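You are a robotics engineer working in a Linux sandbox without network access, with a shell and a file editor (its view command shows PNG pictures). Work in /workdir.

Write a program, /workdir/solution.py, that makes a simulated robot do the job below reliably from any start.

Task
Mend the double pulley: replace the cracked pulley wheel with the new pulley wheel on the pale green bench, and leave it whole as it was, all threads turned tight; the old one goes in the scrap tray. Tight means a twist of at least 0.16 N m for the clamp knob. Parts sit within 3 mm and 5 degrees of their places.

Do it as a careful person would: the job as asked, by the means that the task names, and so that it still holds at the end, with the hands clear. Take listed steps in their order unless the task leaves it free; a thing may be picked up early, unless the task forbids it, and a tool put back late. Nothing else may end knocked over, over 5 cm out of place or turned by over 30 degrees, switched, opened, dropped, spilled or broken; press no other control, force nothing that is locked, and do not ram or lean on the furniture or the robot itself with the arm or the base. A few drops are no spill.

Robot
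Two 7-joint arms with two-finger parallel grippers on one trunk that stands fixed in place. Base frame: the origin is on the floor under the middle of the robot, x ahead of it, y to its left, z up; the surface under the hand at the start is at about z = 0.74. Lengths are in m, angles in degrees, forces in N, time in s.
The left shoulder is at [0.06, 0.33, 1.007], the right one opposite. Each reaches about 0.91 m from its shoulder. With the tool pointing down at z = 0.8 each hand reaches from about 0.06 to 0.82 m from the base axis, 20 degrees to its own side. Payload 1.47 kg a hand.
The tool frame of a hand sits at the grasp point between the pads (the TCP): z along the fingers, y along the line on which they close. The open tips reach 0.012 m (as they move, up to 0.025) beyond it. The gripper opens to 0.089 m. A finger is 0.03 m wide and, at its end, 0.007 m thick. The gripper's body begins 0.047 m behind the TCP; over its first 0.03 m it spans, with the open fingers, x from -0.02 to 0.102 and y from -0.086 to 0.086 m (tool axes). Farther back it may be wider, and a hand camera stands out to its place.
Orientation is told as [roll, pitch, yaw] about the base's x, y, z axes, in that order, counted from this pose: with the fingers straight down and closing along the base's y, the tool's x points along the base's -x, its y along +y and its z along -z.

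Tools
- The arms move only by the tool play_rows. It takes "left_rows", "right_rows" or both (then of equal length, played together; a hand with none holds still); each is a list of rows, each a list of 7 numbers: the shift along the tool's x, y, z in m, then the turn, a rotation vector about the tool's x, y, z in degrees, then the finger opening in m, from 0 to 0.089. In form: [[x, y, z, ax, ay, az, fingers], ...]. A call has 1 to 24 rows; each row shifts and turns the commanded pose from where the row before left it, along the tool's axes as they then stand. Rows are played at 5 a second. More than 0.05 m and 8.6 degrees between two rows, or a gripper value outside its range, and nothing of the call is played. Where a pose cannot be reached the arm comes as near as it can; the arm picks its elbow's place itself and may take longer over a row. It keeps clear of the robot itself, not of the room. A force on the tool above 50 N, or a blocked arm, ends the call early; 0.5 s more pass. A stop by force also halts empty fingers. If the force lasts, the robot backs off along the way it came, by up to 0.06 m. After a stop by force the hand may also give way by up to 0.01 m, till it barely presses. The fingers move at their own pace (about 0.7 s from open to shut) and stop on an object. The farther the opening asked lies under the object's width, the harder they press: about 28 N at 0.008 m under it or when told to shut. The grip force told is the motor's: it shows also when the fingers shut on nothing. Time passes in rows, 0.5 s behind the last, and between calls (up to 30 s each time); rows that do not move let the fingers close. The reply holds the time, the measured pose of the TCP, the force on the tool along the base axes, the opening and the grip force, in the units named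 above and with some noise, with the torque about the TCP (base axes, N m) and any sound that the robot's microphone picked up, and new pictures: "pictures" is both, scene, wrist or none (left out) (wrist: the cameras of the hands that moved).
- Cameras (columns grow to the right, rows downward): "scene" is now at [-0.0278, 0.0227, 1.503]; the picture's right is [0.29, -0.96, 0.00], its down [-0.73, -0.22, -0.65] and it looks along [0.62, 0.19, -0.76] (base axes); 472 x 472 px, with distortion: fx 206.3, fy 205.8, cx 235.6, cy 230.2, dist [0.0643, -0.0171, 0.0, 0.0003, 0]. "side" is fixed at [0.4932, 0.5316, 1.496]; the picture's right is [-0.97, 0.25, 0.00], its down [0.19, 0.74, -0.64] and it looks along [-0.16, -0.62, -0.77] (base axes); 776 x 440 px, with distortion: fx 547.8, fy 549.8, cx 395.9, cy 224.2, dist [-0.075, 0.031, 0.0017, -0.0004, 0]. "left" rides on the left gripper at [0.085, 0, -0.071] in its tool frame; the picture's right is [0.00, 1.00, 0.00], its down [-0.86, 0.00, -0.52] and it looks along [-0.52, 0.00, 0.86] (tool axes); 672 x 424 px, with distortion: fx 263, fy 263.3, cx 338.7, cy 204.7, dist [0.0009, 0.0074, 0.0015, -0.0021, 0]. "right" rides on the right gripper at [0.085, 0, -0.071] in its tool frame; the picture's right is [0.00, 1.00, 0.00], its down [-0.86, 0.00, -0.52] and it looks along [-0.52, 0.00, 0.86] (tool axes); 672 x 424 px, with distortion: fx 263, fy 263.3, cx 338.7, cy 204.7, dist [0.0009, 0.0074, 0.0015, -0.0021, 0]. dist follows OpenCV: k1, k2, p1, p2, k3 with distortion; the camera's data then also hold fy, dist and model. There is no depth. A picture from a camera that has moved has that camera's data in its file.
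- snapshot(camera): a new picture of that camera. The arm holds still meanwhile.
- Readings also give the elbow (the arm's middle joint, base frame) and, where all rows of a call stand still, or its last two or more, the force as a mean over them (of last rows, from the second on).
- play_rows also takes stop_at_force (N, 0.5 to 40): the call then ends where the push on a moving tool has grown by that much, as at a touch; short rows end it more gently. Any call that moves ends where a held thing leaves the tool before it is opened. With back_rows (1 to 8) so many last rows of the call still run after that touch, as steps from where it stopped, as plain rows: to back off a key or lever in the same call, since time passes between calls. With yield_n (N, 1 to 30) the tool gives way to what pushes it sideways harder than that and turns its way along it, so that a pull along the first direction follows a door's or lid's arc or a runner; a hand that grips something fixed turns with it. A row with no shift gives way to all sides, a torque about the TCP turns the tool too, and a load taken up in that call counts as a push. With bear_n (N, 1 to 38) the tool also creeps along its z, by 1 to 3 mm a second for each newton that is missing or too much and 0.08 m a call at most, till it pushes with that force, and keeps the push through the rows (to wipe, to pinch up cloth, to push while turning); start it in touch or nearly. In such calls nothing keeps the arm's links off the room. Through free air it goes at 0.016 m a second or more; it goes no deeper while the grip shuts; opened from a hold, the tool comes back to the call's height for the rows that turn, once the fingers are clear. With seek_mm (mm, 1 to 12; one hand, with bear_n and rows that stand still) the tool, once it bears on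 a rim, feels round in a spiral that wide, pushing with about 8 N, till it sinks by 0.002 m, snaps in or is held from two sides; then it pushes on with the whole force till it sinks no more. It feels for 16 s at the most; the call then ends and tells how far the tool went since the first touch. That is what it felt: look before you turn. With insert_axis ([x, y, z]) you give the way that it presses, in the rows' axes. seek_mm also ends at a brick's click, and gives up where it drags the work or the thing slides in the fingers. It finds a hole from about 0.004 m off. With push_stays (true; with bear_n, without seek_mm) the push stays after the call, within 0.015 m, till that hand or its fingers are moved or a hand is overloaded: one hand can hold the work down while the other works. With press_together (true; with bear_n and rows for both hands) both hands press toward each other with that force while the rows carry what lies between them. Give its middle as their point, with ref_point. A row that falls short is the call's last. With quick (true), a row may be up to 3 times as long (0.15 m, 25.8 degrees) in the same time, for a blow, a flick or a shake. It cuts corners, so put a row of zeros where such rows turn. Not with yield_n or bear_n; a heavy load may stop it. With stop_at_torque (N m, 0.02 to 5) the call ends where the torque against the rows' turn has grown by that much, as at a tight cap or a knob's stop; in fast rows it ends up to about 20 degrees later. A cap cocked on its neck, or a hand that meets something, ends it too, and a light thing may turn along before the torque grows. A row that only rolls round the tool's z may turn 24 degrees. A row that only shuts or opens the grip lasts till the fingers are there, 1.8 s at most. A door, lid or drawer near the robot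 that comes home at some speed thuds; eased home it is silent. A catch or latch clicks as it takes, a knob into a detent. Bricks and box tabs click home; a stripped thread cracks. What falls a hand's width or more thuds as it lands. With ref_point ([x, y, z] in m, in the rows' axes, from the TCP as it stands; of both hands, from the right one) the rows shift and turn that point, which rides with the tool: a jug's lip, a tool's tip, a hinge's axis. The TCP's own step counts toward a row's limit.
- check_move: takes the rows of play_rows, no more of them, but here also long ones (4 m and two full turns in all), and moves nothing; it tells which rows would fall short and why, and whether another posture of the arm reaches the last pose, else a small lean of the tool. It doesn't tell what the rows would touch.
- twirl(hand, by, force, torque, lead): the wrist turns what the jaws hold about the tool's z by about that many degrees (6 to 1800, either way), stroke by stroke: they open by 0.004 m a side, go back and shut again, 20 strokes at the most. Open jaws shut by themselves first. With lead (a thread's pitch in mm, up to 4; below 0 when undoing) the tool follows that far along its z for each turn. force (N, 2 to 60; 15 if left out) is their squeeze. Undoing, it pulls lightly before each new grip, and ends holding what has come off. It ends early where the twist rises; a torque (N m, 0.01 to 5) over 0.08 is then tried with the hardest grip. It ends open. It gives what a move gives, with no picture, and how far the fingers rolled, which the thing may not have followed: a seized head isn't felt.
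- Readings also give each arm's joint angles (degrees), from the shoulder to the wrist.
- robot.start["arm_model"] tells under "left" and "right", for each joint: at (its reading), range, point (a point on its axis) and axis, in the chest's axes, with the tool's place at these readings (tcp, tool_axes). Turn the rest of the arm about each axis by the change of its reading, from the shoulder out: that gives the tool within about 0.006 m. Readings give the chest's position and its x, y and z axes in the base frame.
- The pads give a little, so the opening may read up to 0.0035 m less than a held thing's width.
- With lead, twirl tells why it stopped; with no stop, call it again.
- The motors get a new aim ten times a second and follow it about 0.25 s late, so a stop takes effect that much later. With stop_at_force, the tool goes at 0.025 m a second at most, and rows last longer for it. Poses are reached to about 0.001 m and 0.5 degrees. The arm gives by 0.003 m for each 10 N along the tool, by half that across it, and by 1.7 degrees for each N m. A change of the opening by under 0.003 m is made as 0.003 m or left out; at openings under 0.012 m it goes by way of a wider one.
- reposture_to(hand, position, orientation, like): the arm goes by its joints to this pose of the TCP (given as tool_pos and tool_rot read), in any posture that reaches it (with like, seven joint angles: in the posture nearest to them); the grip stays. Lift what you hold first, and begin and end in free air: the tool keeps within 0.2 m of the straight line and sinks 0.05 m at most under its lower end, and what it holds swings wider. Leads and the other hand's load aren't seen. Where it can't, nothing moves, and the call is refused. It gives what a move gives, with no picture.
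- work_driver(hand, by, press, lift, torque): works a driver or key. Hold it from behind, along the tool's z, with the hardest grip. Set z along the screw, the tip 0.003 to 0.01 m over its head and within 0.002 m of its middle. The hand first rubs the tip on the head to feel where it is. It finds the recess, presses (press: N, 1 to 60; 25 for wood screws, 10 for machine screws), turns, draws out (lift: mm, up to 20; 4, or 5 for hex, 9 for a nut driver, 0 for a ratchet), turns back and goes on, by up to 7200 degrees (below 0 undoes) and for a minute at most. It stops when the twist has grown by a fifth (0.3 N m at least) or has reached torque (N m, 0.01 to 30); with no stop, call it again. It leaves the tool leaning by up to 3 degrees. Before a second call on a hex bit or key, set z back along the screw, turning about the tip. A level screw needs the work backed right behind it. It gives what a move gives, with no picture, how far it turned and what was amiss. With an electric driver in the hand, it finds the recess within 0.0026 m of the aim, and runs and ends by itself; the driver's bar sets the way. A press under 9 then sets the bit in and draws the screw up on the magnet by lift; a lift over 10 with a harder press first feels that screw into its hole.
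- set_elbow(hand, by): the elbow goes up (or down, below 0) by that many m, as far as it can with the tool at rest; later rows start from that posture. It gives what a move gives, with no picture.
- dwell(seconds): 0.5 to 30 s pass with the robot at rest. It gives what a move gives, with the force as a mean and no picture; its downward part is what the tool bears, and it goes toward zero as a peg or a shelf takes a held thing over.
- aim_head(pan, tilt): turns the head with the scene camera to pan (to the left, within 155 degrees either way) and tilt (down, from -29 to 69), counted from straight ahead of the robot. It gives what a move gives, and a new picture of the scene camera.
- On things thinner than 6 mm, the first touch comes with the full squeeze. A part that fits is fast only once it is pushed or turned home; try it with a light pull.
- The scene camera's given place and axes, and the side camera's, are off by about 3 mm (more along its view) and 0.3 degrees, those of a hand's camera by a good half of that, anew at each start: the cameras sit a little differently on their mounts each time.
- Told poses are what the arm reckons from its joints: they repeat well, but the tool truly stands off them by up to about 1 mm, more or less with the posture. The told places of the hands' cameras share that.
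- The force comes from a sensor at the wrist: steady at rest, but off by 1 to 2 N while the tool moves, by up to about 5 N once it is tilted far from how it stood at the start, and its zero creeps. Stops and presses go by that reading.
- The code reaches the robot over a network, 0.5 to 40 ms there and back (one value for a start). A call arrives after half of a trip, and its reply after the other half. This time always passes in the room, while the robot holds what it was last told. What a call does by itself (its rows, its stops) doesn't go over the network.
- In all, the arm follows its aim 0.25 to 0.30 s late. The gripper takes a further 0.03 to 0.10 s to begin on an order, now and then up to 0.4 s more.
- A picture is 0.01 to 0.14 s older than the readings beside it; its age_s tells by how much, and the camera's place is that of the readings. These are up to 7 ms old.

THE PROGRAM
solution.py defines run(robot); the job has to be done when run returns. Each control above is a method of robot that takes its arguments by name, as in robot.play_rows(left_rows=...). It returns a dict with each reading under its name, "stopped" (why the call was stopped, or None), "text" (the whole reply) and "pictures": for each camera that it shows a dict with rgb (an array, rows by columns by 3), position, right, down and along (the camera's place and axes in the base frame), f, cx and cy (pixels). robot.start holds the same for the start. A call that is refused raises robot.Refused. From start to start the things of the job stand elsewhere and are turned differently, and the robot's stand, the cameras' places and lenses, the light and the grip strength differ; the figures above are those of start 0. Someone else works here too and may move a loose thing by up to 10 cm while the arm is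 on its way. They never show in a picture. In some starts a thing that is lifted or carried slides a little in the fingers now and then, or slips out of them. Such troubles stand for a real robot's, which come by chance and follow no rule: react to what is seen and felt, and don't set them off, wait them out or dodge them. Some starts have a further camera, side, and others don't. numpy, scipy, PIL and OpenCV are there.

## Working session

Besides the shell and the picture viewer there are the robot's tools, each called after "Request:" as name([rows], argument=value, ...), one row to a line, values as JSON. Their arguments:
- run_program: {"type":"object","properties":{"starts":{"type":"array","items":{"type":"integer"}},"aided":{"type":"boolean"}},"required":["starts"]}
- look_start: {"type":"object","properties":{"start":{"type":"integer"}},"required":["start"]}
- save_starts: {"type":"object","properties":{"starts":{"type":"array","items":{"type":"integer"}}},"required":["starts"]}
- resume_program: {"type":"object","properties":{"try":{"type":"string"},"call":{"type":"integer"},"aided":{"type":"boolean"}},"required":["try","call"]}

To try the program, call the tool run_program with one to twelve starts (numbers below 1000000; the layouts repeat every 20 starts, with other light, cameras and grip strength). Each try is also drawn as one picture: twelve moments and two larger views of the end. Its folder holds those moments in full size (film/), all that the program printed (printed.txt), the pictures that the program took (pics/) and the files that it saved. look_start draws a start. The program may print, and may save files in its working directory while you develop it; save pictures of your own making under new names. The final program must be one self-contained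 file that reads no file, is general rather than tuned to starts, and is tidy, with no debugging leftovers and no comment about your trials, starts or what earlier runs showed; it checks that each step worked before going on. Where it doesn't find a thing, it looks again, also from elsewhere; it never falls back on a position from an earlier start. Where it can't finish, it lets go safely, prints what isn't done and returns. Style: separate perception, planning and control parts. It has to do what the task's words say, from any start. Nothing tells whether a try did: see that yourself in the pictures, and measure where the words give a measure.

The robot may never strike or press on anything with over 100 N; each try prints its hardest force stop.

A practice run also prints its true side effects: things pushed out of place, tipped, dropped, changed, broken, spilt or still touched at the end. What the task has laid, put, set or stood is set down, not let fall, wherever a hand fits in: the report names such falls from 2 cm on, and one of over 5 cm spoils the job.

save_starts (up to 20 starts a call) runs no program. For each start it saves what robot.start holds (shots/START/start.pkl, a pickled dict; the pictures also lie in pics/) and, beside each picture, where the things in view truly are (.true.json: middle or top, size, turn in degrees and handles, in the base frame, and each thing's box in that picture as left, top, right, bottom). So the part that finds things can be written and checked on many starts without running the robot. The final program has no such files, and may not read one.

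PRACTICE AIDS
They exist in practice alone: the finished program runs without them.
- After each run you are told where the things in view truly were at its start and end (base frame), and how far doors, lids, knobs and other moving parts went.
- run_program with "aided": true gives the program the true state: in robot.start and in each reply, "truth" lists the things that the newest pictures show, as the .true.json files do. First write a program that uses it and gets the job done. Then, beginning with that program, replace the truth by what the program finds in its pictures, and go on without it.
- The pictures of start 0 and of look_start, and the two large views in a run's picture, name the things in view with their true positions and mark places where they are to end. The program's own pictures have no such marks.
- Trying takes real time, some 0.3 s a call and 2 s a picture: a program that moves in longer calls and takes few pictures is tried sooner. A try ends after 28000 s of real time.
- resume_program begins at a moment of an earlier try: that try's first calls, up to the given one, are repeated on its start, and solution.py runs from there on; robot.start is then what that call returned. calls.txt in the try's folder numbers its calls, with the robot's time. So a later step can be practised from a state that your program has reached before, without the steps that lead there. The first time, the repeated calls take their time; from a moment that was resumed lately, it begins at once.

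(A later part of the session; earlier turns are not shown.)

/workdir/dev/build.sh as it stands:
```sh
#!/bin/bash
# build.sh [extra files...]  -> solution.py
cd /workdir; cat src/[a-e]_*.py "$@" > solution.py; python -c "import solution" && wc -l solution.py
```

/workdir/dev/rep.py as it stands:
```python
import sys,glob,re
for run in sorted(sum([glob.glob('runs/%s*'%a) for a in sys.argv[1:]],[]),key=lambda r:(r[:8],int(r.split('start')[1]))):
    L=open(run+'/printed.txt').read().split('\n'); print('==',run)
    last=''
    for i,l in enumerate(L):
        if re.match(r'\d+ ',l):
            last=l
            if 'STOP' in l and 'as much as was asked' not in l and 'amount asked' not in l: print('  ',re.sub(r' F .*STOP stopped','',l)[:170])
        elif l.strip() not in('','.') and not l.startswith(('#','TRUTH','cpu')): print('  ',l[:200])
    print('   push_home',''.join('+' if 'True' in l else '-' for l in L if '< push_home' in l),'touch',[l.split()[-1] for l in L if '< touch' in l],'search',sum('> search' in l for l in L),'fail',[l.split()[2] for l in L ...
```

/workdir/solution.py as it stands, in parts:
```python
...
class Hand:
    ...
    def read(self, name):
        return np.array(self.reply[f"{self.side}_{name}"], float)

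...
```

Request:
run_program(starts=[91,92,94,96,97,85], aided=true)

```text
start 91: the program ran to its end; ended at 938 s after 573 calls; force stops 0; side effects: none; picture: runs/039_start91/film.png
truly, at the start (base frame, m): cover plate middle [0.52, -0.02, 0.802], turned -90.0 degrees; pulley wheel middle [0.52, 0.02, 0.779], turned -90.0 degrees; pulley wheel middle [0.359, -0.071, 0.749], turned -177.0 degrees; clamp knob middle [0.52, 0.02, 0.817], turned -90.0 degrees; clamp knob middle [0.52, -0.06, 0.817], turned -90.0 degrees; cracked pulley wheel middle [0.52, -0.06, 0.779], turned -90.0 degrees; scrap tray top [0.426, -0.248, 0.744], turned -87.0 degrees; scrap tray middle [0.426, -0.248, 0.755], turned -87.0 degrees; ribbed roller middle [0.402, -0.375, 0.768], turned -90.0 degrees; ribbed roller middle [0.48, -0.375, 0.768], turned -90.0 degrees; smooth roller middle [0.558, -0.375, 0.768], turned -90.0 degrees; leaflet middle [0.721, 0.006, 0.873], turned -88.0 degrees; knobbly roller middle [0.402, -0.445, 0.768], turned -90.0 degrees; knobbly roller middle [0.48, -0.445, 0.768], turned -90.0 degrees; ribbed roller middle [0.558, -0.445, 0.768], turned -90.0 degrees; ribbed roller middle [0.402, -0.515, 0.768], turned -90.0 degrees
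truly, at the end (base frame, m): cover plate middle [0.52, -0.02, 0.802], turned -90.0 degrees; pulley wheel middle [0.52, 0.02, 0.779], turned -90.0 degrees; pulley wheel middle [0.52, -0.059, 0.779], turned -177.0 degrees; clamp knob middle [0.52, 0.02, 0.817], turned 99.0 degrees; clamp knob middle [0.52, -0.06, 0.817], turned 101.0 degrees; cracked pulley wheel middle [0.426, -0.247, 0.753], turned -87.0 degrees; scrap tray top [0.426, -0.248, 0.744], turned -87.0 degrees; knobbly roller middle [0.402, -0.445, 0.768], turned -90.0 degrees; ribbed roller middle [0.402, -0.375, 0.768], turned -90.0 degrees; ribbed roller middle [0.402, -0.515, 0.768], turned -90.0 degrees; knobbly roller middle [0.48, -0.445, 0.768], turned -90.0 degrees; ribbed roller middle [0.48, -0.375, 0.768], turned -90.0 degrees; knobbly roller middle [0.48, -0.515, 0.768], turned -90.0 degrees; scrap tray middle [0.426, -0.248, 0.755], turned -87.0 degrees; ribbed roller middle [0.558, -0.445, 0.768], turned -90.0 degrees; smooth roller middle [0.558, -0.375, 0.768], turned -90.0 degrees
truly, parts that move: light switch rocker turns from -7 (shut) to 7 (open) degrees: 7 at the start, 7 to 7 on the way, 7 at the end
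                                                                                                                                                                                                                                                                                                                                                                                                                                                                                                                                                                                                                                                                                                                                                                                                                                                                                                                                                                                                                                                                                                                                                                                                                                                                                                                                                                                                                                                                                                                                                                                                                                                                                                                                                                                                                                                                                                                                                                                                                                                                                                                                                                                                                                                                                                                                                                                                                                                                                                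                                                                                                  .

start 92: the program ran to its end; ended at 880 s after 520 calls; force stops 0; side effects: none; picture: runs/039_start92/film.png
truly, at the start (base frame, m): cover plate middle [0.52, 0.18, 0.802], turned -90.0 degrees; pulley wheel middle [0.52, 0.22, 0.779], turned -90.0 degrees; pulley wheel middle [0.39, 0.312, 0.749], turned -70.0 degrees; clamp knob middle [0.52, 0.22, 0.817], turned -90.0 degrees; clamp knob middle [0.52, 0.14, 0.817], turned -90.0 degrees; cracked pulley wheel middle [0.52, 0.14, 0.779], turned -90.0 degrees; scrap tray top [0.399, 0.016, 0.744], turned -104.0 degrees; ribbed roller middle [0.402, -0.175, 0.768], turned -90.0 degrees; scrap tray middle [0.399, 0.016, 0.755], turned -104.0 degrees; ribbed roller middle [0.48, -0.175, 0.768], turned -90.0 degrees; knobbly roller middle [0.402, -0.245, 0.768], turned -90.0 degrees; knobbly roller middle [0.48, -0.245, 0.768], turned -90.0 degrees; smooth roller middle [0.558, -0.175, 0.768], turned -90.0 degrees; ribbed roller middle [0.558, -0.245, 0.768], turned -90.0 degrees; ribbed roller middle [0.402, -0.315, 0.768], turned -90.0 degrees; knobbly roller middle [0.48, -0.315, 0.768], turned -90.0 degrees
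truly, at the end (base frame, m): cover plate middle [0.52, 0.18, 0.802], turned -90.0 degrees; pulley wheel middle [0.52, 0.22, 0.779], turned -90.0 degrees; pulley wheel middle [0.52, 0.14, 0.779], turned -71.0 degrees; clamp knob middle [0.52, 0.22, 0.817], turned 100.0 degrees; clamp knob middle [0.52, 0.14, 0.817], turned 161.0 degrees; cracked pulley wheel middle [0.399, 0.016, 0.753], turned -104.0 degrees; scrap tray top [0.399, 0.016, 0.744], turned -104.0 degrees; keeper rail middle [0.32, -0.48, 0.747], turned -92.0 degrees; ribbed roller middle [0.402, -0.315, 0.768], turned -90.0 degrees; keeper rail middle [0.372, -0.48, 0.747], turned -88.0 degrees; knobbly roller middle [0.48, -0.315, 0.768], turned -90.0 degrees; knobbly roller middle [0.402, -0.245, 0.768], turned -90.0 degrees; roller frame middle [0.515, -0.48, 0.766], turned -90.0 degrees; knobbly roller middle [0.48, -0.245, 0.768], turned -90.0 degrees; knobbly roller middle [0.558, -0.315, 0.768], turned -90.0 degrees; ribbed roller middle [0.402, -0.175, 0.768], turned -90.0 degrees
truly, parts that move: door lever turns from 0 (shut) to 40 (open) degrees: -0 at the start, -0 to -0 on the way, -0 at the end; light switch rocker turns from -7 (shut) to 7 (open) degrees: 7 at the start, 7 to 7 on the way, 7 at the end
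                                                                                                                                                                                                                                                                                                                                                                                                                                                                                                                                                                                                                                                                                                                                                                                                                                                                                                                                                                                                                                                                                                                                                                                                                                                                                                                                                                                                                                                                                                                                                                                                                                                                                                                                                                                                                                                                                                                                                                                                                                                                                                                                                                                                                                                                                                                                                                                                                                                                                                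                                                                                                  .

start 94: the program ran to its end; ended at 887 s after 542 calls; force stops 0; side effects: none; picture: runs/039_start94/film.png
truly, at the start (base frame, m): cover plate middle [0.47, 0.08, 0.802], turned -90.0 degrees; pulley wheel middle [0.47, 0.12, 0.779], turned -90.0 degrees; pulley wheel middle [0.361, 0.267, 0.749], turned 62.0 degrees; clamp knob middle [0.47, 0.12, 0.817], turned -90.0 degrees; clamp knob middle [0.47, 0.04, 0.817], turned -90.0 degrees; cracked pulley wheel middle [0.47, 0.04, 0.779], turned -90.0 degrees; scrap tray top [0.338, -0.115, 0.744], turned -81.0 degrees; ribbed roller middle [0.43, -0.275, 0.768], turned -90.0 degrees; smooth roller middle [0.508, -0.275, 0.768], turned -90.0 degrees; scrap tray middle [0.338, -0.115, 0.755], turned -81.0 degrees; ribbed roller middle [0.352, -0.275, 0.768], turned -90.0 degrees; leaflet middle [0.658, 0.033, 0.873], turned -93.0 degrees; knobbly roller middle [0.43, -0.345, 0.768], turned -90.0 degrees; light switch rocker middle [0.783, 0.1, 1.143], turned to 7.0 degrees (shut -7.0, open 7.0); ribbed roller middle [0.508, -0.345, 0.768], turned -90.0 degrees; knobbly roller middle [0.352, -0.345, 0.768], turned -90.0 degrees
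truly, at the end (base frame, m): cover plate middle [0.47, 0.08, 0.802], turned -90.0 degrees; pulley wheel middle [0.47, 0.12, 0.779], turned -90.0 degrees; pulley wheel middle [0.47, 0.04, 0.779], turned 63.0 degrees; clamp knob middle [0.47, 0.12, 0.817], turned 99.0 degrees; clamp knob middle [0.47, 0.04, 0.817], turned 100.0 degrees; cracked pulley wheel middle [0.338, -0.112, 0.753], turned -83.0 degrees; scrap tray top [0.338, -0.115, 0.744], turned -81.0 degrees; ribbed roller middle [0.352, -0.415, 0.768], turned -90.0 degrees; knobbly roller middle [0.352, -0.345, 0.768], turned -90.0 degrees; knobbly roller middle [0.43, -0.415, 0.768], turned -90.0 degrees; knobbly roller middle [0.43, -0.345, 0.768], turned -90.0 degrees; ribbed roller middle [0.352, -0.275, 0.768], turned -90.0 degrees; ribbed roller middle [0.43, -0.275, 0.768], turned -90.0 degrees; knobbly roller middle [0.508, -0.415, 0.768], turned -90.0 degrees; ribbed roller middle [0.508, -0.345, 0.768], turned -90.0 degrees; keeper rail middle [0.322, -0.58, 0.747], turned -88.0 degrees
truly, parts that move: light switch rocker turns from -7 (shut) to 7 (open) degrees: 7 at the start, 7 to 7 on the way, 7 at the end
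                                                                                                                                                                                                                                                                                                                                                                                                                                                                                                                                                                                                                                                                                                                                                                                                                                                                                                                                                                                                                                                                                                                                                                                                                                                                                                                                                                                                                                                                                                                                                                                                                                                                                                                                                                                                                                                                                                                                                                                                                                                                                                                                                                                                                                                                                                                                                                                                                                                                                                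                                                                                                  .

start 96: the program ran to its end; ended at 873 s after 527 calls; force stops 0; side effects: none; picture: runs/039_start96/film.png
truly, at the start (base frame, m): cover plate middle [0.57, 0.03, 0.802], turned -90.0 degrees; pulley wheel middle [0.57, 0.07, 0.779], turned -90.0 degrees; pulley wheel middle [0.491, 0.203, 0.749], turned 174.0 degrees; clamp knob middle [0.57, 0.07, 0.817], turned -90.0 degrees; clamp knob middle [0.57, -0.01, 0.817], turned -90.0 degrees; cracked pulley wheel middle [0.57, -0.01, 0.779], turned -90.0 degrees; scrap tray top [0.52, -0.197, 0.744], turned -76.0 degrees; scrap tray middle [0.52, -0.197, 0.755], turned -76.0 degrees; ribbed roller middle [0.452, -0.325, 0.768], turned -90.0 degrees; ribbed roller middle [0.53, -0.325, 0.768], turned -90.0 degrees; knobbly roller middle [0.452, -0.395, 0.768], turned -90.0 degrees; smooth roller middle [0.608, -0.325, 0.768], turned -90.0 degrees; knobbly roller middle [0.53, -0.395, 0.768], turned -90.0 degrees; ribbed roller middle [0.608, -0.395, 0.768], turned -90.0 degrees; ribbed roller middle [0.452, -0.465, 0.768], turned -90.0 degrees; knobbly roller middle [0.53, -0.465, 0.768], turned -90.0 degrees
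truly, at the end (base frame, m): cover plate middle [0.57, 0.03, 0.802], turned -90.0 degrees; pulley wheel middle [0.57, 0.07, 0.779], turned -90.0 degrees; pulley wheel middle [0.57, -0.009, 0.779], turned 174.0 degrees; clamp knob middle [0.57, 0.07, 0.817], turned 99.0 degrees; clamp knob middle [0.57, -0.01, 0.817], turned 161.0 degrees; cracked pulley wheel middle [0.52, -0.197, 0.753], turned -76.0 degrees; scrap tray top [0.52, -0.197, 0.744], turned -76.0 degrees; knobbly roller middle [0.452, -0.395, 0.768], turned -90.0 degrees; ribbed roller middle [0.452, -0.465, 0.768], turned -90.0 degrees; ribbed roller middle [0.452, -0.325, 0.768], turned -90.0 degrees; knobbly roller middle [0.53, -0.395, 0.768], turned -90.0 degrees; knobbly roller middle [0.53, -0.465, 0.768], turned -90.0 degrees; ribbed roller middle [0.53, -0.325, 0.768], turned -90.0 degrees; keeper rail middle [0.37, -0.63, 0.747], turned -92.0 degrees; keeper rail middle [0.422, -0.63, 0.747], turned -88.0 degrees; ribbed roller middle [0.608, -0.395, 0.768], turned -90.0 degrees
truly, parts that move: light switch rocker turns from -7 (shut) to 7 (open) degrees: 7 at the start, 7 to 7 on the way, 7 at the end; door lever turns from 0 (shut) to 40 (open) degrees: -0 at the start, -0 to -0 on the way, -0 at the end
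                                                                                                                                                                                                                                                                                                                                                                                                                                                                                                                                                                                                                                                                                                                                                                                                                                                                                                                                                                                                                                                                                                                                                                                                                                                                                                                                                                                                                                                                                                                                                                                                                                                                                                                                                                                                                                                                                                                                                                                                                                                                                                                                                                                                                                                                                                                                                                                                                                                                                                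                                                                                                  .

start 97: the program ran to its end; ended at 859 s after 521 calls; force stops 0; side effects: none; picture: runs/039_start97/film.png
truly, at the start (base frame, m): cover plate middle [0.47, 0.08, 0.802], turned -90.0 degrees; pulley wheel middle [0.47, 0.12, 0.779], turned -90.0 degrees; pulley wheel middle [0.481, 0.262, 0.749], turned 55.0 degrees; clamp knob middle [0.47, 0.12, 0.817], turned -90.0 degrees; clamp knob middle [0.47, 0.04, 0.817], turned -90.0 degrees; cracked pulley wheel middle [0.47, 0.04, 0.779], turned -90.0 degrees; scrap tray top [0.346, 0.192, 0.744], turned 22.0 degrees; scrap tray middle [0.346, 0.192, 0.755], turned 22.0 degrees; ribbed roller middle [0.352, -0.275, 0.768], turned -90.0 degrees; ribbed roller middle [0.43, -0.275, 0.768], turned -90.0 degrees; leaflet middle [0.673, -0.012, 0.873], turned -84.0 degrees; smooth roller middle [0.508, -0.275, 0.768], turned -90.0 degrees; knobbly roller middle [0.352, -0.345, 0.768], turned -90.0 degrees; knobbly roller middle [0.43, -0.345, 0.768], turned -90.0 degrees; ribbed roller middle [0.508, -0.345, 0.768], turned -90.0 degrees; light switch rocker middle [0.784, 0.1, 1.143], turned to 7.0 degrees (shut -7.0, open 7.0)
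truly, at the end (base frame, m): cover plate middle [0.471, 0.08, 0.802], turned -90.0 degrees; pulley wheel middle [0.47, 0.12, 0.779], turned -90.0 degrees; pulley wheel middle [0.47, 0.04, 0.779], turned 55.0 degrees; clamp knob middle [0.47, 0.12, 0.817], turned 97.0 degrees; clamp knob middle [0.47, 0.04, 0.817], turned 41.0 degrees; cracked pulley wheel middle [0.348, 0.193, 0.753], turned -159.0 degrees; scrap tray top [0.346, 0.192, 0.744], turned 22.0 degrees; ribbed roller middle [0.352, -0.415, 0.768], turned -90.0 degrees; knobbly roller middle [0.352, -0.345, 0.768], turned -90.0 degrees; knobbly roller middle [0.43, -0.415, 0.768], turned -90.0 degrees; knobbly roller middle [0.43, -0.345, 0.768], turned -90.0 degrees; ribbed roller middle [0.352, -0.275, 0.768], turned -90.0 degrees; ribbed roller middle [0.43, -0.275, 0.768], turned -90.0 degrees; knobbly roller middle [0.508, -0.415, 0.768], turned -90.0 degrees; scrap tray middle [0.346, 0.192, 0.755], turned 22.0 degrees; ribbed roller middle [0.508, -0.345, 0.768], turned -90.0 degrees
truly, parts that move: light switch rocker turns from -7 (shut) to 7 (open) degrees: 7 at the start, 7 to 7 on the way, 7 at the end
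                                                                                                                                                                                                                                                                                                                                                                                                                                                                                                                                                                                                                                                                                                                                                                                                                                                                                                                                                                                                                                                                                                                                                                                                                                                                                                                                                                                                                                                                                                                                                                                                                                                                                                                                                                                                                                                                                                                                                                                                                                                                                                                                                                                                                                                                                                                                                                                                                                                                                                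                                                                                                  .

start 85: the program ran to its end; ended at 890 s after 544 calls; force stops 0; side effects: none; picture: runs/039_start85/film.png
truly, at the start (base frame, m): cover plate middle [0.47, 0.08, 0.802], turned -90.0 degrees; pulley wheel middle [0.47, 0.12, 0.779], turned -90.0 degrees; pulley wheel middle [0.366, -0.01, 0.749], turned 79.0 degrees; clamp knob middle [0.47, 0.12, 0.817], turned -90.0 degrees; clamp knob middle [0.47, 0.04, 0.817], turned -90.0 degrees; cracked pulley wheel middle [0.47, 0.04, 0.779], turned -90.0 degrees; scrap tray top [0.443, -0.13, 0.744], turned -77.0 degrees; ribbed roller middle [0.43, -0.275, 0.768], turned -90.0 degrees; scrap tray middle [0.443, -0.13, 0.755], turned -77.0 degrees; smooth roller middle [0.508, -0.275, 0.768], turned -90.0 degrees; ribbed roller middle [0.352, -0.275, 0.768], turned -90.0 degrees; knobbly roller middle [0.43, -0.345, 0.768], turned -90.0 degrees; ribbed roller middle [0.508, -0.345, 0.768], turned -90.0 degrees; knobbly roller middle [0.352, -0.345, 0.768], turned -90.0 degrees; leaflet middle [0.636, 0.023, 0.873], turned -92.0 degrees; knobbly roller middle [0.43, -0.415, 0.768], turned -90.0 degrees
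truly, at the end (base frame, m): cover plate middle [0.471, 0.081, 0.802], turned -90.0 degrees; pulley wheel middle [0.47, 0.12, 0.779], turned -90.0 degrees; pulley wheel middle [0.47, 0.04, 0.779], turned 119.0 degrees; clamp knob middle [0.47, 0.12, 0.817], turned 100.0 degrees; clamp knob middle [0.47, 0.04, 0.817], turned 100.0 degrees; cracked pulley wheel middle [0.443, -0.133, 0.753], turned -77.0 degrees; scrap tray top [0.443, -0.13, 0.744], turned -77.0 degrees; ribbed roller middle [0.352, -0.415, 0.768], turned -90.0 degrees; knobbly roller middle [0.352, -0.345, 0.768], turned -90.0 degrees; knobbly roller middle [0.43, -0.415, 0.768], turned -90.0 degrees; knobbly roller middle [0.43, -0.345, 0.768], turned -90.0 degrees; ribbed roller middle [0.352, -0.275, 0.768], turned -90.0 degrees; ribbed roller middle [0.43, -0.275, 0.768], turned -90.0 degrees; knobbly roller middle [0.508, -0.415, 0.768], turned -90.0 degrees; ribbed roller middle [0.508, -0.345, 0.768], turned -90.0 degrees; keeper rail middle [0.322, -0.58, 0.747], turned -88.0 degrees
                                                                                                                                                                                                                                                                                                                                                                                                                                                                                                                                                                                                                                                                                                                                                                                                                                                                                                                                                                                                                                                                                                                                                                                                                                                                                                                                                                       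                                                                                                                                                                                                                                                                                                                                                                                                                                                                                                                                                                                                                                                                                                                                                                                                                                                                                                                                                                                                                                                                                                                                                                                                                           .
```

```bash
cd /workdir && python dev/rep.py 039 | grep -v SHIFT | cut -c1-260; for s in 91 96; do grep -h "SHIFT\|< search\|> recover\|< inspect" runs/039_start$s/printed.txt | cut -c1-120; done
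```

```text
== runs/039_start85
   A clamp knob bears 0.22 N m, 0.1 mm from its seat.
   A clamp knob bears 0.23 N m, 0.1 mm from its seat.
   The pulley is mended.
   push_home +++++ touch ['-0.0004', '-0.0004', '-0.0001', '0.0001'] search 6 fail [] sag [0.5, 1.5, 0.0, 0.0, 0.5] tight ['0.22', '0.22']
== runs/039_start91
   177 play t_rows=7 _force=25 t 286.2 [0.5195, -0.0203, 0.8477] [0.3, -0.2, 89.9] in row 6 (left hand): the held thing left the tool; the commanded pose is now the measured
   The cover plate slipped out of the fingers.
   A clamp knob bears 0.23 N m, 0.1 mm from its seat.
   A clamp knob bears 0.23 N m, 0.0 mm from its seat.
   The pulley is mended.
   push_home +++++ touch ['-0.0003', '-0.0007', '0.0001', '0.0000'] search 6 fail [] sag [0.0, 0.0, 0.0, 0.0, 0.5] tight ['0.22', '0.22']
== runs/039_start92
   A clamp knob bears 0.23 N m, 0.2 mm from its seat.
   A clamp knob bears 0.23 N m, 0.4 mm from its seat.
   The pulley is mended.
   push_home +++++ touch ['-0.0002', '-0.0009', '-0.0002', '-0.0004'] search 6 fail [] sag [0.5, 0.0, 0.0, 0.5, 0.0] tight ['0.23', '0.22']
== runs/039_start94
   A clamp knob bears 0.23 N m, 0.3 mm from its seat.
   A clamp knob bears 0.25 N m, 0.4 mm from its seat.
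   The pulley is mended.
   push_home +++++ touch ['-0.0003', '-0.0005', '0.0003', '0.0004'] search 6 fail [] sag [0.5, 1.0, 0.0, 1.0, 1.0] tight ['0.23', '0.25']
== runs/039_start96
   A clamp knob bears 0.24 N m, 0.2 mm from its seat.
   A clamp knob bears 0.26 N m, 0.2 mm from its seat.
   The pulley is mended.
   push_home +++++ touch ['-0.0002', '-0.0006', '0.0002', '0.0002'] search 6 fail [] sag [0.5, 0.5, 0.0, 1.0, 0.0] tight ['0.24', '0.25']
== runs/039_start97
   A clamp knob bears 0.22 N m, 0.0 mm from its seat.
   A clamp knob bears 0.25 N m, 0.1 mm from its seat.
   The pulley is mended.
   push_home +++++ touch ['-0.0003', '-0.0006', '0.0000', '0.0001'] search 6 fail [] sag [1.0, 0.0, 0.0, 0.5, 1.5] tight ['0.22', '0.25']
#  > recover (.,<cover plate [ 0.5195 -0.0203] y90 f0.0580 stud>) 
#   < inspect [LIE [ 0.5204 -0.0201  0.7977] y91 tilt7 to-24 s0.70]
#   < inspect [LIE [0.3451 0.0626 0.7427] y89 tilt0 to154 s0.70]
SHIFT cover plate [0.3451 0.0626] -> [0.2939 0.0464]
#     < search [[0.344  0.0624] y89 s0.90]
SHIFT scrap tray [ 0.4224 -0.248 ] -> [ 0.3869 -0.1872]
#    < search [[ 0.4249 -0.2481] y93 s0.90]
SHIFT new pulley wheel [ 0.3599 -0.0703] -> [ 0.2745 -0.0983]
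#      < search [[ 0.3574 -0.072 ] y0 s0.99]
SHIFT brass spacer [ 0.4193 -0.1317] -> [ 0.3569 -0.13  ]
#      < search [[ 0.4179 -0.1321] y0 s0.90]
SHIFT clamp knob [0.4172 0.081 ] -> [0.4312 0.1436]
#      < search [[0.4159 0.0806] y28 s0.95]
SHIFT clamp knob [0.5197 0.1576] -> [0.5546 0.2174]
#      < search [[0.5202 0.1568] y31 s0.95]
SHIFT scrap tray [ 0.5188 -0.1988] -> [ 0.4455 -0.2628]
#    < search [[ 0.5208 -0.1967] y105 s0.88]
SHIFT new pulley wheel [0.4913 0.205 ] -> [0.556  0.2663]
#      < search [[0.4898 0.2038] y0 s0.96]
SHIFT brass spacer [0.5763 0.1973] -> [0.6294 0.2783]
#      < search [[0.5755 0.1979] y0 s0.90]
SHIFT cover plate [0.4129 0.0218] -> [ 0.3935 -0.0357]
#      < search [[0.4116 0.023 ] y90 s0.91]
SHIFT clamp knob [ 0.4672 -0.0712] -> [ 0.4143 -0.047 ]
#      < search [[ 0.4659 -0.0699] y32 s0.95]
SHIFT clamp knob [0.44   0.1347] -> [0.4133 0.203 ]
#      < search [[0.4395 0.1359] y31 s0.95]
```

```bash
cd /workdir && dev/build.sh && cp solution.py dev/final_d.py && awk 'length>110' solution.py; grep -n "truth\|pickle\|open(\|_Spy\|TRUTH" solution.py; python - <<'E'
import ast,re
s=open('/workdir/solution.py').read(); t=ast.parse(s)
names=[n.name for n in ast.walk(t) if isinstance(n,(ast.FunctionDef,ast.ClassDef))]
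names+=[x.id for n in t.body if isinstance(n,ast.Assign) for x in ast.walk(n.targets[0]) if isinstance(x,ast.Name)]
names+=[(a.asname or a.name) for n in t.body if isinstance(n,(ast.Import,ast.ImportFrom)) for a in n.names]
print('unused:',[n for n in names if len(re.findall(r'\b'+n+r'\b',s))<2])
E
```

```text
1444 solution.py
unused: ['run']
```

Request:
run_program(starts=[100,101,102,103,104,105,106,107,108,109])

```text
start 100: the program ran to its end; ended at 794 s after 503 calls; force stops 0; side effects: none; picture: runs/040_start100/film.png
truly, at the start (base frame, m): cover plate middle [0.47, 0.08, 0.802], turned -90.0 degrees; pulley wheel middle [0.47, 0.12, 0.779], turned -90.0 degrees; pulley wheel middle [0.312, 0.143, 0.749], turned -2.0 degrees; clamp knob middle [0.47, 0.12, 0.817], turned -90.0 degrees; clamp knob middle [0.47, 0.04, 0.817], turned -90.0 degrees; cracked pulley wheel middle [0.47, 0.04, 0.779], turned -90.0 degrees; scrap tray top [0.371, -0.108, 0.744], turned -93.0 degrees; ribbed roller middle [0.43, -0.275, 0.768], turned -90.0 degrees; ribbed roller middle [0.352, -0.275, 0.768], turned -90.0 degrees; smooth roller middle [0.508, -0.275, 0.768], turned -90.0 degrees; scrap tray middle [0.371, -0.108, 0.755], turned -93.0 degrees; knobbly roller middle [0.43, -0.345, 0.768], turned -90.0 degrees; knobbly roller middle [0.352, -0.345, 0.768], turned -90.0 degrees; ribbed roller middle [0.508, -0.345, 0.768], turned -90.0 degrees; knobbly roller middle [0.43, -0.415, 0.768], turned -90.0 degrees; ribbed roller middle [0.352, -0.415, 0.768], turned -90.0 degrees
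truly, at the end (base frame, m): cover plate middle [0.47, 0.08, 0.802], turned -90.0 degrees; pulley wheel middle [0.47, 0.12, 0.779], turned -90.0 degrees; pulley wheel middle [0.47, 0.04, 0.779], turned -2.0 degrees; clamp knob middle [0.47, 0.12, 0.817], turned 101.0 degrees; clamp knob middle [0.47, 0.04, 0.817], turned -22.0 degrees; cracked pulley wheel middle [0.37, -0.106, 0.753], turned -93.0 degrees; scrap tray top [0.371, -0.108, 0.744], turned -93.0 degrees; ribbed roller middle [0.352, -0.415, 0.768], turned -90.0 degrees; knobbly roller middle [0.352, -0.345, 0.768], turned -90.0 degrees; knobbly roller middle [0.43, -0.415, 0.768], turned -90.0 degrees; knobbly roller middle [0.43, -0.345, 0.768], turned -90.0 degrees; ribbed roller middle [0.352, -0.275, 0.768], turned -90.0 degrees; ribbed roller middle [0.43, -0.275, 0.768], turned -90.0 degrees; knobbly roller middle [0.508, -0.415, 0.768], turned -90.0 degrees; ribbed roller middle [0.508, -0.345, 0.768], turned -90.0 degrees; keeper rail middle [0.322, -0.58, 0.747], turned -88.0 degrees
A clamp knob bears 0.22 N m, 0.2 mm from its seat.
A clamp knob bears 0.24 N m, 0.2 mm from its seat.
The pulley is mended.

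start 101: the program ran to its end; ended at 839 s after 522 calls; force stops 0; side effects: none; picture: runs/040_start101/film.png
truly, at the start (base frame, m): cover plate middle [0.57, 0.13, 0.802], turned -90.0 degrees; pulley wheel middle [0.57, 0.17, 0.779], turned -90.0 degrees; pulley wheel middle [0.495, 0.296, 0.749], turned -116.0 degrees; clamp knob middle [0.57, 0.17, 0.817], turned -90.0 degrees; clamp knob middle [0.57, 0.09, 0.817], turned -90.0 degrees; cracked pulley wheel middle [0.57, 0.09, 0.779], turned -90.0 degrees; scrap tray top [0.557, -0.079, 0.744], turned -106.0 degrees; ribbed roller middle [0.452, -0.225, 0.768], turned -90.0 degrees; ribbed roller middle [0.53, -0.225, 0.768], turned -90.0 degrees; scrap tray middle [0.557, -0.079, 0.755], turned -106.0 degrees; knobbly roller middle [0.452, -0.295, 0.768], turned -90.0 degrees; knobbly roller middle [0.53, -0.295, 0.768], turned -90.0 degrees; smooth roller middle [0.608, -0.225, 0.768], turned -90.0 degrees; ribbed roller middle [0.452, -0.365, 0.768], turned -90.0 degrees
truly, at the end (base frame, m): cover plate middle [0.57, 0.131, 0.802], turned -90.0 degrees; pulley wheel middle [0.57, 0.17, 0.779], turned -90.0 degrees; pulley wheel middle [0.57, 0.091, 0.779], turned -116.0 degrees; clamp knob middle [0.57, 0.17, 0.817], turned 100.0 degrees; clamp knob middle [0.57, 0.09, 0.817], turned 41.0 degrees; cracked pulley wheel middle [0.559, -0.079, 0.753], turned -106.0 degrees; scrap tray top [0.557, -0.079, 0.744], turned -106.0 degrees; ribbed roller middle [0.452, -0.365, 0.768], turned -90.0 degrees; keeper rail middle [0.37, -0.53, 0.747], turned -92.0 degrees; knobbly roller middle [0.452, -0.295, 0.768], turned -90.0 degrees; keeper rail middle [0.422, -0.53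, 0.747], turned -88.0 degrees; knobbly roller middle [0.53, -0.365, 0.768], turned -90.0 degrees; ribbed roller middle [0.452, -0.225, 0.768], turned -90.0 degrees; knobbly roller middle [0.53, -0.295, 0.768], turned -90.0 degrees; roller frame middle [0.565, -0.53, 0.766], turned -90.0 degrees; ribbed roller middle [0.53, -0.225, 0.768], turned -90.0 degrees
truly, parts that move: light switch rocker turns from -7 (shut) to 7 (open) degrees: 7 at the start, 7 to 7 on the way, 7 at the end
A clamp knob bears 0.23 N m, 0.1 mm from its seat.
A clamp knob bears 0.22 N m, 0.1 mm from its seat.
The pulley is mended.

start 102: the program ran to its end; ended at 808 s after 497 calls; force stops 0; side effects: none; picture: runs/040_start102/film.png
truly, at the start (base frame, m): cover plate middle [0.57, 0.08, 0.802], turned -90.0 degrees; pulley wheel middle [0.57, 0.12, 0.779], turned -90.0 degrees; pulley wheel middle [0.727, 0.301, 0.749], turned 54.0 degrees; clamp knob middle [0.57, 0.12, 0.817], turned -90.0 degrees; clamp knob middle [0.57, 0.04, 0.817], turned -90.0 degrees; cracked pulley wheel middle [0.57, 0.04, 0.779], turned -90.0 degrees; scrap tray top [0.515, -0.141, 0.744], turned -68.0 degrees; ribbed roller middle [0.452, -0.275, 0.768], turned -90.0 degrees; scrap tray middle [0.515, -0.141, 0.755], turned -68.0 degrees; ribbed roller middle [0.53, -0.275, 0.768], turned -90.0 degrees; knobbly roller middle [0.452, -0.345, 0.768], turned -90.0 degrees; knobbly roller middle [0.53, -0.345, 0.768], turned -90.0 degrees; smooth roller middle [0.608, -0.275, 0.768], turned -90.0 degrees; ribbed roller middle [0.452, -0.415, 0.768], turned -90.0 degrees; ribbed roller middle [0.608, -0.345, 0.768], turned -90.0 degrees; knobbly roller middle [0.53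, -0.415, 0.768], turned -90.0 degrees
truly, at the end (base frame, m): cover plate middle [0.57, 0.081, 0.802], turned -90.0 degrees; pulley wheel middle [0.57, 0.12, 0.779], turned -90.0 degrees; pulley wheel middle [0.57, 0.041, 0.779], turned -116.0 degrees; clamp knob middle [0.57, 0.12, 0.817], turned 39.0 degrees; clamp knob middle [0.57, 0.04, 0.817], turned 101.0 degrees; cracked pulley wheel middle [0.515, -0.142, 0.753], turned -69.0 degrees; scrap tray top [0.515, -0.141, 0.744], turned -68.0 degrees; ribbed roller middle [0.452, -0.415, 0.768], turned -90.0 degrees; knobbly roller middle [0.452, -0.345, 0.768], turned -90.0 degrees; ribbed roller middle [0.452, -0.275, 0.768], turned -90.0 degrees; keeper rail middle [0.37, -0.58, 0.747], turned -92.0 degrees; knobbly roller middle [0.53, -0.415, 0.768], turned -90.0 degrees; knobbly roller middle [0.53, -0.345, 0.768], turned -90.0 degrees; keeper rail middle [0.422, -0.58, 0.747], turned -88.0 degrees; ribbed roller middle [0.53, -0.275, 0.768], turned -90.0 degrees; knobbly roller middle [0.608, -0.415, 0.768], turned -90.0 degrees
truly, parts that move: door lever turns from 0 (shut) to 40 (open) degrees: -0 at the start, -0 to -0 on the way, -0 at the end; light switch rocker turns from -7 (shut) to 7 (open) degrees: 7 at the start, 7 to 7 on the way, 7 at the end
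A clamp knob bears 0.22 N m, 0.1 mm from its seat.
A clamp knob bears 0.24 N m, 0.1 mm from its seat.
The pulley is mended.

start 103: the program ran to its end; ended at 827 s after 510 calls; force stops 0; side effects: none; picture: runs/040_start103/film.png
truly, at the start (base frame, m): cover plate middle [0.52, 0.08, 0.802], turned -90.0 degrees; pulley wheel middle [0.52, 0.12, 0.779], turned -90.0 degrees; pulley wheel middle [0.457, 0.269, 0.749], turned -55.0 degrees; clamp knob middle [0.52, 0.12, 0.817], turned -90.0 degrees; clamp knob middle [0.52, 0.04, 0.817], turned -90.0 degrees; cracked pulley wheel middle [0.52, 0.04, 0.779], turned -90.0 degrees; scrap tray top [0.486, -0.154, 0.744], turned -86.0 degrees; ribbed roller middle [0.402, -0.275, 0.768], turned -90.0 degrees; ribbed roller middle [0.48, -0.275, 0.768], turned -90.0 degrees; scrap tray middle [0.486, -0.154, 0.755], turned -86.0 degrees; smooth roller middle [0.558, -0.275, 0.768], turned -90.0 degrees; knobbly roller middle [0.402, -0.345, 0.768], turned -90.0 degrees; knobbly roller middle [0.48, -0.345, 0.768], turned -90.0 degrees; ribbed roller middle [0.558, -0.345, 0.768], turned -90.0 degrees; ribbed roller middle [0.402, -0.415, 0.768], turned -90.0 degrees; knobbly roller middle [0.48, -0.415, 0.768], turned -90.0 degrees
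truly, at the end (base frame, m): cover plate middle [0.52, 0.08, 0.802], turned -90.0 degrees; pulley wheel middle [0.52, 0.12, 0.779], turned -90.0 degrees; pulley wheel middle [0.52, 0.04, 0.779], turned -53.0 degrees; clamp knob middle [0.52, 0.12, 0.817], turned 41.0 degrees; clamp knob middle [0.52, 0.04, 0.817], turned 98.0 degrees; cracked pulley wheel middle [0.485, -0.155, 0.753], turned -87.0 degrees; scrap tray top [0.486, -0.155, 0.744], turned -86.0 degrees; ribbed roller middle [0.402, -0.415, 0.768], turned -90.0 degrees; knobbly roller middle [0.402, -0.345, 0.768], turned -90.0 degrees; knobbly roller middle [0.48, -0.415, 0.768], turned -90.0 degrees; ribbed roller middle [0.402, -0.275, 0.768], turned -90.0 degrees; knobbly roller middle [0.48, -0.345, 0.768], turned -90.0 degrees; keeper rail middle [0.32, -0.58, 0.747], turned -92.0 degrees; keeper rail middle [0.372, -0.58, 0.747], turned -88.0 degrees; ribbed roller middle [0.48, -0.275, 0.768], turned -90.0 degrees; knobbly roller middle [0.558, -0.415, 0.768], turned -90.0 degrees
A clamp knob bears 0.25 N m, 0.0 mm from its seat.
A clamp knob bears 0.22 N m, 0.1 mm from its seat.
The pulley is mended.

start 104: the program ran to its end; ended at 799 s after 510 calls; force stops 0; side effects: none; picture: runs/040_start104/film.png
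truly, at the start (base frame, m): cover plate middle [0.52, 0.13, 0.802], turned -90.0 degrees; pulley wheel middle [0.52, 0.17, 0.779], turned -90.0 degrees; pulley wheel middle [0.425, 0.281, 0.749], turned 126.0 degrees; clamp knob middle [0.52, 0.17, 0.817], turned -90.0 degrees; clamp knob middle [0.52, 0.09, 0.817], turned -90.0 degrees; cracked pulley wheel middle [0.52, 0.09, 0.779], turned -90.0 degrees; scrap tray top [0.456, -0.08, 0.744], turned -99.0 degrees; scrap tray middle [0.456, -0.08, 0.755], turned -99.0 degrees; ribbed roller middle [0.402, -0.225, 0.768], turned -90.0 degrees; ribbed roller middle [0.48, -0.225, 0.768], turned -90.0 degrees; knobbly roller middle [0.402, -0.295, 0.768], turned -90.0 degrees; smooth roller middle [0.558, -0.225, 0.768], turned -90.0 degrees; knobbly roller middle [0.48, -0.295, 0.768], turned -90.0 degrees; ribbed roller middle [0.558, -0.295, 0.768], turned -90.0 degrees; leaflet middle [0.688, 0.056, 0.873], turned -94.0 degrees; ribbed roller middle [0.402, -0.365, 0.768], turned -90.0 degrees
truly, at the end (base frame, m): cover plate middle [0.52, 0.131, 0.802], turned -90.0 degrees; pulley wheel middle [0.52, 0.17, 0.779], turned -90.0 degrees; pulley wheel middle [0.52, 0.09, 0.779], turned 126.0 degrees; clamp knob middle [0.52, 0.17, 0.817], turned 100.0 degrees; clamp knob middle [0.52, 0.09, 0.817], turned 98.0 degrees; cracked pulley wheel middle [0.455, -0.079, 0.753], turned -100.0 degrees; scrap tray top [0.456, -0.08, 0.744], turned -99.0 degrees; ribbed roller middle [0.402, -0.365, 0.768], turned -90.0 degrees; knobbly roller middle [0.402, -0.295, 0.768], turned -90.0 degrees; keeper rail middle [0.32, -0.53, 0.747], turned -92.0 degrees; knobbly roller middle [0.48, -0.365, 0.768], turned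 -90.0 degrees; keeper rail middle [0.372, -0.53, 0.747], turned -88.0 degrees; knobbly roller middle [0.48, -0.295, 0.768], turned -90.0 degrees; ribbed roller middle [0.402, -0.225, 0.768], turned -90.0 degrees; roller frame middle [0.515, -0.53, 0.766], turned -90.0 degrees; knobbly roller middle [0.558, -0.365, 0.768], turned -90.0 degrees
A clamp knob bears 0.22 N m, 0.1 mm from its seat.
A clamp knob bears 0.23 N m, 0.0 mm from its seat.
The pulley is mended.

start 105: the program ran to its end; ended at 839 s after 529 calls; force stops 0; side effects: none; picture: runs/040_start105/film.png
truly, at the start (base frame, m): cover plate middle [0.47, 0.08, 0.802], turned -90.0 degrees; pulley wheel middle [0.47, 0.12, 0.779], turned -90.0 degrees; pulley wheel middle [0.366, -0.01, 0.749], turned 79.0 degrees; clamp knob middle [0.47, 0.12, 0.817], turned -90.0 degrees; clamp knob middle [0.47, 0.04, 0.817], turned -90.0 degrees; cracked pulley wheel middle [0.47, 0.04, 0.779], turned -90.0 degrees; scrap tray top [0.443, -0.13, 0.744], turned -77.0 degrees; ribbed roller middle [0.43, -0.275, 0.768], turned -90.0 degrees; scrap tray middle [0.443, -0.13, 0.755], turned -77.0 degrees; ribbed roller middle [0.352, -0.275, 0.768], turned -90.0 degrees; smooth roller middle [0.508, -0.275, 0.768], turned -90.0 degrees; knobbly roller middle [0.43, -0.345, 0.768], turned -90.0 degrees; knobbly roller middle [0.352, -0.345, 0.768], turned -90.0 degrees; ribbed roller middle [0.508, -0.345, 0.768], turned -90.0 degrees; leaflet middle [0.636, 0.023, 0.873], turned -92.0 degrees; knobbly roller middle [0.43, -0.415, 0.768], turned -90.0 degrees
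truly, at the end (base frame, m): cover plate middle [0.47, 0.08, 0.802], turned -90.0 degrees; pulley wheel middle [0.47, 0.12, 0.779], turned -90.0 degrees; pulley wheel middle [0.47, 0.04, 0.779], turned 78.0 degrees; clamp knob middle [0.47, 0.12, 0.817], turned 100.0 degrees; clamp knob middle [0.47, 0.04, 0.817], turned 98.0 degrees; cracked pulley wheel middle [0.443, -0.131, 0.753], turned -73.0 degrees; scrap tray top [0.443, -0.13, 0.744], turned -77.0 degrees; ribbed roller middle [0.352, -0.415, 0.768], turned -90.0 degrees; knobbly roller middle [0.352, -0.345, 0.768], turned -90.0 degrees; knobbly roller middle [0.43, -0.415, 0.768], turned -90.0 degrees; knobbly roller middle [0.43, -0.345, 0.768], turned -90.0 degrees; ribbed roller middle [0.352, -0.275, 0.768], turned -90.0 degrees; ribbed roller middle [0.43, -0.275, 0.768], turned -90.0 degrees; knobbly roller middle [0.508, -0.415, 0.768], turned -90.0 degrees; ribbed roller middle [0.508, -0.345, 0.768], turned -90.0 degrees; keeper rail middle [0.322, -0.58, 0.747], turned -88.0 degrees
A clamp knob bears 0.25 N m, 0.2 mm from its seat.
A clamp knob bears 0.23 N m, 0.0 mm from its seat.
The pulley is mended.

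start 106: the program ran to its end; ended at 1077 s after 631 calls; force stops 0; side effects: none; picture: runs/040_start106/film.png
truly, at the start (base frame, m): cover plate middle [0.47, 0.13, 0.802], turned -90.0 degrees; pulley wheel middle [0.47, 0.17, 0.779], turned -90.0 degrees; pulley wheel middle [0.413, 0.309, 0.749], turned -126.0 degrees; clamp knob middle [0.47, 0.17, 0.817], turned -90.0 degrees; clamp knob middle [0.47, 0.09, 0.817], turned -90.0 degrees; cracked pulley wheel middle [0.47, 0.09, 0.779], turned -90.0 degrees; scrap tray top [0.388, -0.079, 0.744], turned -72.0 degrees; ribbed roller middle [0.43, -0.225, 0.768], turned -90.0 degrees; smooth roller middle [0.508, -0.225, 0.768], turned -90.0 degrees; ribbed roller middle [0.352, -0.225, 0.768], turned -90.0 degrees; scrap tray middle [0.388, -0.079, 0.755], turned -72.0 degrees; knobbly roller middle [0.43, -0.295, 0.768], turned -90.0 degrees; ribbed roller middle [0.508, -0.295, 0.768], turned -90.0 degrees; knobbly roller middle [0.352, -0.295, 0.768], turned -90.0 degrees; knobbly roller middle [0.43, -0.365, 0.768], turned -90.0 degrees; leaflet middle [0.668, 0.042, 0.873], turned -92.0 degrees
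truly, at the end (base frame, m): cover plate middle [0.47, 0.13, 0.802], turned -90.0 degrees; pulley wheel middle [0.47, 0.17, 0.779], turned -90.0 degrees; pulley wheel middle [0.47, 0.091, 0.779], turned -129.0 degrees; clamp knob middle [0.47, 0.17, 0.817], turned 99.0 degrees; clamp knob middle [0.47, 0.09, 0.817], turned 99.0 degrees; cracked pulley wheel middle [0.389, -0.077, 0.753], turned -72.0 degrees; scrap tray top [0.388, -0.079, 0.744], turned -72.0 degrees; ribbed roller middle [0.352, -0.365, 0.768], turned -90.0 degrees; knobbly roller middle [0.43, -0.365, 0.768], turned -90.0 degrees; knobbly roller middle [0.352, -0.295, 0.768], turned -90.0 degrees; keeper rail middle [0.322, -0.53, 0.747], turned -88.0 degrees; knobbly roller middle [0.43, -0.295, 0.768], turned -90.0 degrees; keeper rail middle [0.27, -0.53, 0.747], turned -92.0 degrees; knobbly roller middle [0.508, -0.365, 0.768], turned -90.0 degrees; roller frame middle [0.465, -0.53, 0.766], turned -90.0 degrees; ribbed roller middle [0.352, -0.225, 0.768], turned -90.0 degrees
The brass spacer slipped out of the fingers.
The brass spacer slipped out of the fingers.
A clamp knob bears 0.22 N m, 0.1 mm from its seat.
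A clamp knob bears 0.24 N m, 0.1 mm from its seat.
The pulley is mended.

start 107: the program ran to its end; ended at 792 s after 490 calls; force stops 0; side effects: none; picture: runs/040_start107/film.png
truly, at the start (base frame, m): cover plate middle [0.52, 0.03, 0.802], turned -90.0 degrees; pulley wheel middle [0.52, 0.07, 0.779], turned -90.0 degrees; pulley wheel middle [0.404, 0.106, 0.749], turned -105.0 degrees; clamp knob middle [0.52, 0.07, 0.817], turned -90.0 degrees; clamp knob middle [0.52, -0.01, 0.817], turned -90.0 degrees; cracked pulley wheel middle [0.52, -0.01, 0.779], turned -90.0 degrees; scrap tray top [0.386, -0.096, 0.744], turned -85.0 degrees; scrap tray middle [0.386, -0.096, 0.755], turned -85.0 degrees; ribbed roller middle [0.402, -0.325, 0.768], turned -90.0 degrees; leaflet middle [0.72, -0.051, 0.873], turned -95.0 degrees; ribbed roller middle [0.48, -0.325, 0.768], turned -90.0 degrees; light switch rocker middle [0.834, 0.05, 1.143], turned to 7.0 degrees (shut -7.0, open 7.0); knobbly roller middle [0.402, -0.395, 0.768], turned -90.0 degrees; smooth roller middle [0.558, -0.325, 0.768], turned -90.0 degrees; knobbly roller middle [0.48, -0.395, 0.768], turned -90.0 degrees
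truly, at the end (base frame, m): cover plate middle [0.52, 0.03, 0.802], turned -90.0 degrees; pulley wheel middle [0.52, 0.07, 0.779], turned -90.0 degrees; pulley wheel middle [0.52, -0.01, 0.779], turned -105.0 degrees; clamp knob middle [0.52, 0.07, 0.817], turned 100.0 degrees; clamp knob middle [0.52, -0.01, 0.817], turned 160.0 degrees; cracked pulley wheel middle [0.385, -0.094, 0.753], turned -85.0 degrees; scrap tray top [0.386, -0.096, 0.744], turned -85.0 degrees; knobbly roller middle [0.402, -0.395, 0.768], turned -90.0 degrees; ribbed roller middle [0.402, -0.465, 0.768], turned -90.0 degrees; ribbed roller middle [0.402, -0.325, 0.768], turned -90.0 degrees; knobbly roller middle [0.48, -0.395, 0.768], turned -90.0 degrees; knobbly roller middle [0.48, -0.465, 0.768], turned -90.0 degrees; ribbed roller middle [0.48, -0.325, 0.768], turned -90.0 degrees; ribbed roller middle [0.558, -0.395, 0.768], turned -90.0 degrees; knobbly roller middle [0.558, -0.465, 0.768], turned -90.0 degrees; keeper rail middle [0.32, -0.63, 0.747], turned -92.0 degrees
truly, parts that move: light switch rocker turns from -7 (shut) to 7 (open) degrees: 7 at the start, 7 to 7 on the way, 7 at the end
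A clamp knob bears 0.22 N m, 0.0 mm from its seat.
A clamp knob bears 0.24 N m, 0.1 mm from its seat.
The pulley is mended.

start 108: the program ran to its end; ended at 819 s after 492 calls; force stops 0; side effects: none; picture: runs/040_start108/film.png
truly, at the start (base frame, m): cover plate middle [0.47, 0.18, 0.802], turned -90.0 degrees; pulley wheel middle [0.47, 0.22, 0.779], turned -90.0 degrees; pulley wheel middle [0.36, 0.235, 0.749], turned -68.0 degrees; clamp knob middle [0.47, 0.22, 0.817], turned -90.0 degrees; clamp knob middle [0.47, 0.14, 0.817], turned -90.0 degrees; cracked pulley wheel middle [0.47, 0.14, 0.779], turned -90.0 degrees; scrap tray top [0.441, -0.02, 0.744], turned -103.0 degrees; ribbed roller middle [0.352, -0.175, 0.768], turned -90.0 degrees; ribbed roller middle [0.43, -0.175, 0.768], turned -90.0 degrees; scrap tray middle [0.441, -0.02, 0.755], turned -103.0 degrees; smooth roller middle [0.508, -0.175, 0.768], turned -90.0 degrees; knobbly roller middle [0.352, -0.245, 0.768], turned -90.0 degrees; knobbly roller middle [0.43, -0.245, 0.768], turned -90.0 degrees; leaflet middle [0.657, 0.192, 0.873], turned -87.0 degrees; ribbed roller middle [0.508, -0.245, 0.768], turned -90.0 degrees; ribbed roller middle [0.352, -0.315, 0.768], turned -90.0 degrees
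truly, at the end (base frame, m): cover plate middle [0.471, 0.18, 0.802], turned -90.0 degrees; pulley wheel middle [0.47, 0.22, 0.779], turned -90.0 degrees; pulley wheel middle [0.47, 0.14, 0.779], turned -68.0 degrees; clamp knob middle [0.47, 0.22, 0.817], turned 99.0 degrees; clamp knob middle [0.47, 0.14, 0.817], turned 100.0 degrees; cracked pulley wheel middle [0.441, -0.018, 0.753], turned -104.0 degrees; scrap tray top [0.441, -0.02, 0.744], turned -103.0 degrees; ribbed roller middle [0.352, -0.315, 0.768], turned -90.0 degrees; keeper rail middle [0.322, -0.48, 0.747], turned -88.0 degrees; knobbly roller middle [0.43, -0.315, 0.768], turned -90.0 degrees; keeper rail middle [0.27, -0.48, 0.747], turned -92.0 degrees; roller frame middle [0.465, -0.48, 0.766], turned -90.0 degrees; knobbly roller middle [0.352, -0.245, 0.768], turned -90.0 degrees; knobbly roller middle [0.43, -0.245, 0.768], turned -90.0 degrees; knobbly roller middle [0.508, -0.315, 0.768], turned -90.0 degrees; roller axle middle [0.42, -0.631, 0.762], turned -90.0 degrees
truly, parts that move: light switch rocker turns from -7 (shut) to 7 (open) degrees: 7 at the start, 7 to 7 on the way, 7 at the end
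A clamp knob bears 0.23 N m, 0.4 mm from its seat.
A clamp knob bears 0.22 N m, 0.1 mm from its seat.
The pulley is mended.

start 109: the program ran to its end; ended at 874 s after 524 calls; force stops 0; side effects: none; picture: runs/040_start109/film.png
truly, at the start (base frame, m): cover plate middle [0.57, 0.08, 0.802], turned -90.0 degrees; pulley wheel middle [0.57, 0.12, 0.779], turned -90.0 degrees; pulley wheel middle [0.587, 0.323, 0.749], turned 83.0 degrees; clamp knob middle [0.57, 0.12, 0.817], turned -90.0 degrees; clamp knob middle [0.57, 0.04, 0.817], turned -90.0 degrees; cracked pulley wheel middle [0.57, 0.04, 0.779], turned -90.0 degrees; scrap tray top [0.405, -0.031, 0.744], turned -102.0 degrees; scrap tray middle [0.405, -0.031, 0.755], turned -102.0 degrees; ribbed roller middle [0.452, -0.275, 0.768], turned -90.0 degrees; ribbed roller middle [0.53, -0.275, 0.768], turned -90.0 degrees; smooth roller middle [0.608, -0.275, 0.768], turned -90.0 degrees; knobbly roller middle [0.452, -0.345, 0.768], turned -90.0 degrees; knobbly roller middle [0.53, -0.345, 0.768], turned -90.0 degrees; leaflet middle [0.734, 0.031, 0.873], turned -93.0 degrees; ribbed roller middle [0.608, -0.345, 0.768], turned -90.0 degrees; ribbed roller middle [0.452, -0.415, 0.768], turned -90.0 degrees
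truly, at the end (base frame, m): cover plate middle [0.57, 0.08, 0.802], turned -90.0 degrees; pulley wheel middle [0.57, 0.12, 0.779], turned -90.0 degrees; pulley wheel middle [0.57, 0.04, 0.779], turned 79.0 degrees; clamp knob middle [0.57, 0.12, 0.817], turned 160.0 degrees; clamp knob middle [0.57, 0.04, 0.817], turned 100.0 degrees; cracked pulley wheel middle [0.405, -0.03, 0.753], turned -99.0 degrees; scrap tray top [0.405, -0.031, 0.744], turned -102.0 degrees; ribbed roller middle [0.452, -0.415, 0.768], turned -90.0 degrees; knobbly roller middle [0.452, -0.345, 0.768], turned -90.0 degrees; ribbed roller middle [0.452, -0.275, 0.768], turned -90.0 degrees; keeper rail middle [0.37, -0.58, 0.747], turned -92.0 degrees; knobbly roller middle [0.53, -0.415, 0.768], turned -90.0 degrees; keeper rail middle [0.422, -0.58, 0.747], turned -88.0 degrees; knobbly roller middle [0.53, -0.345, 0.768], turned -90.0 degrees; ribbed roller middle [0.53, -0.275, 0.768], turned -90.0 degrees; knobbly roller middle [0.608, -0.415, 0.768], turned -90.0 degrees
The cover plate slipped out of the fingers.
A clamp knob bears 0.24 N m, 0.0 mm from its seat.
A clamp knob bears 0.22 N m, 0.1 mm from its seat.
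The pulley is mended.
```

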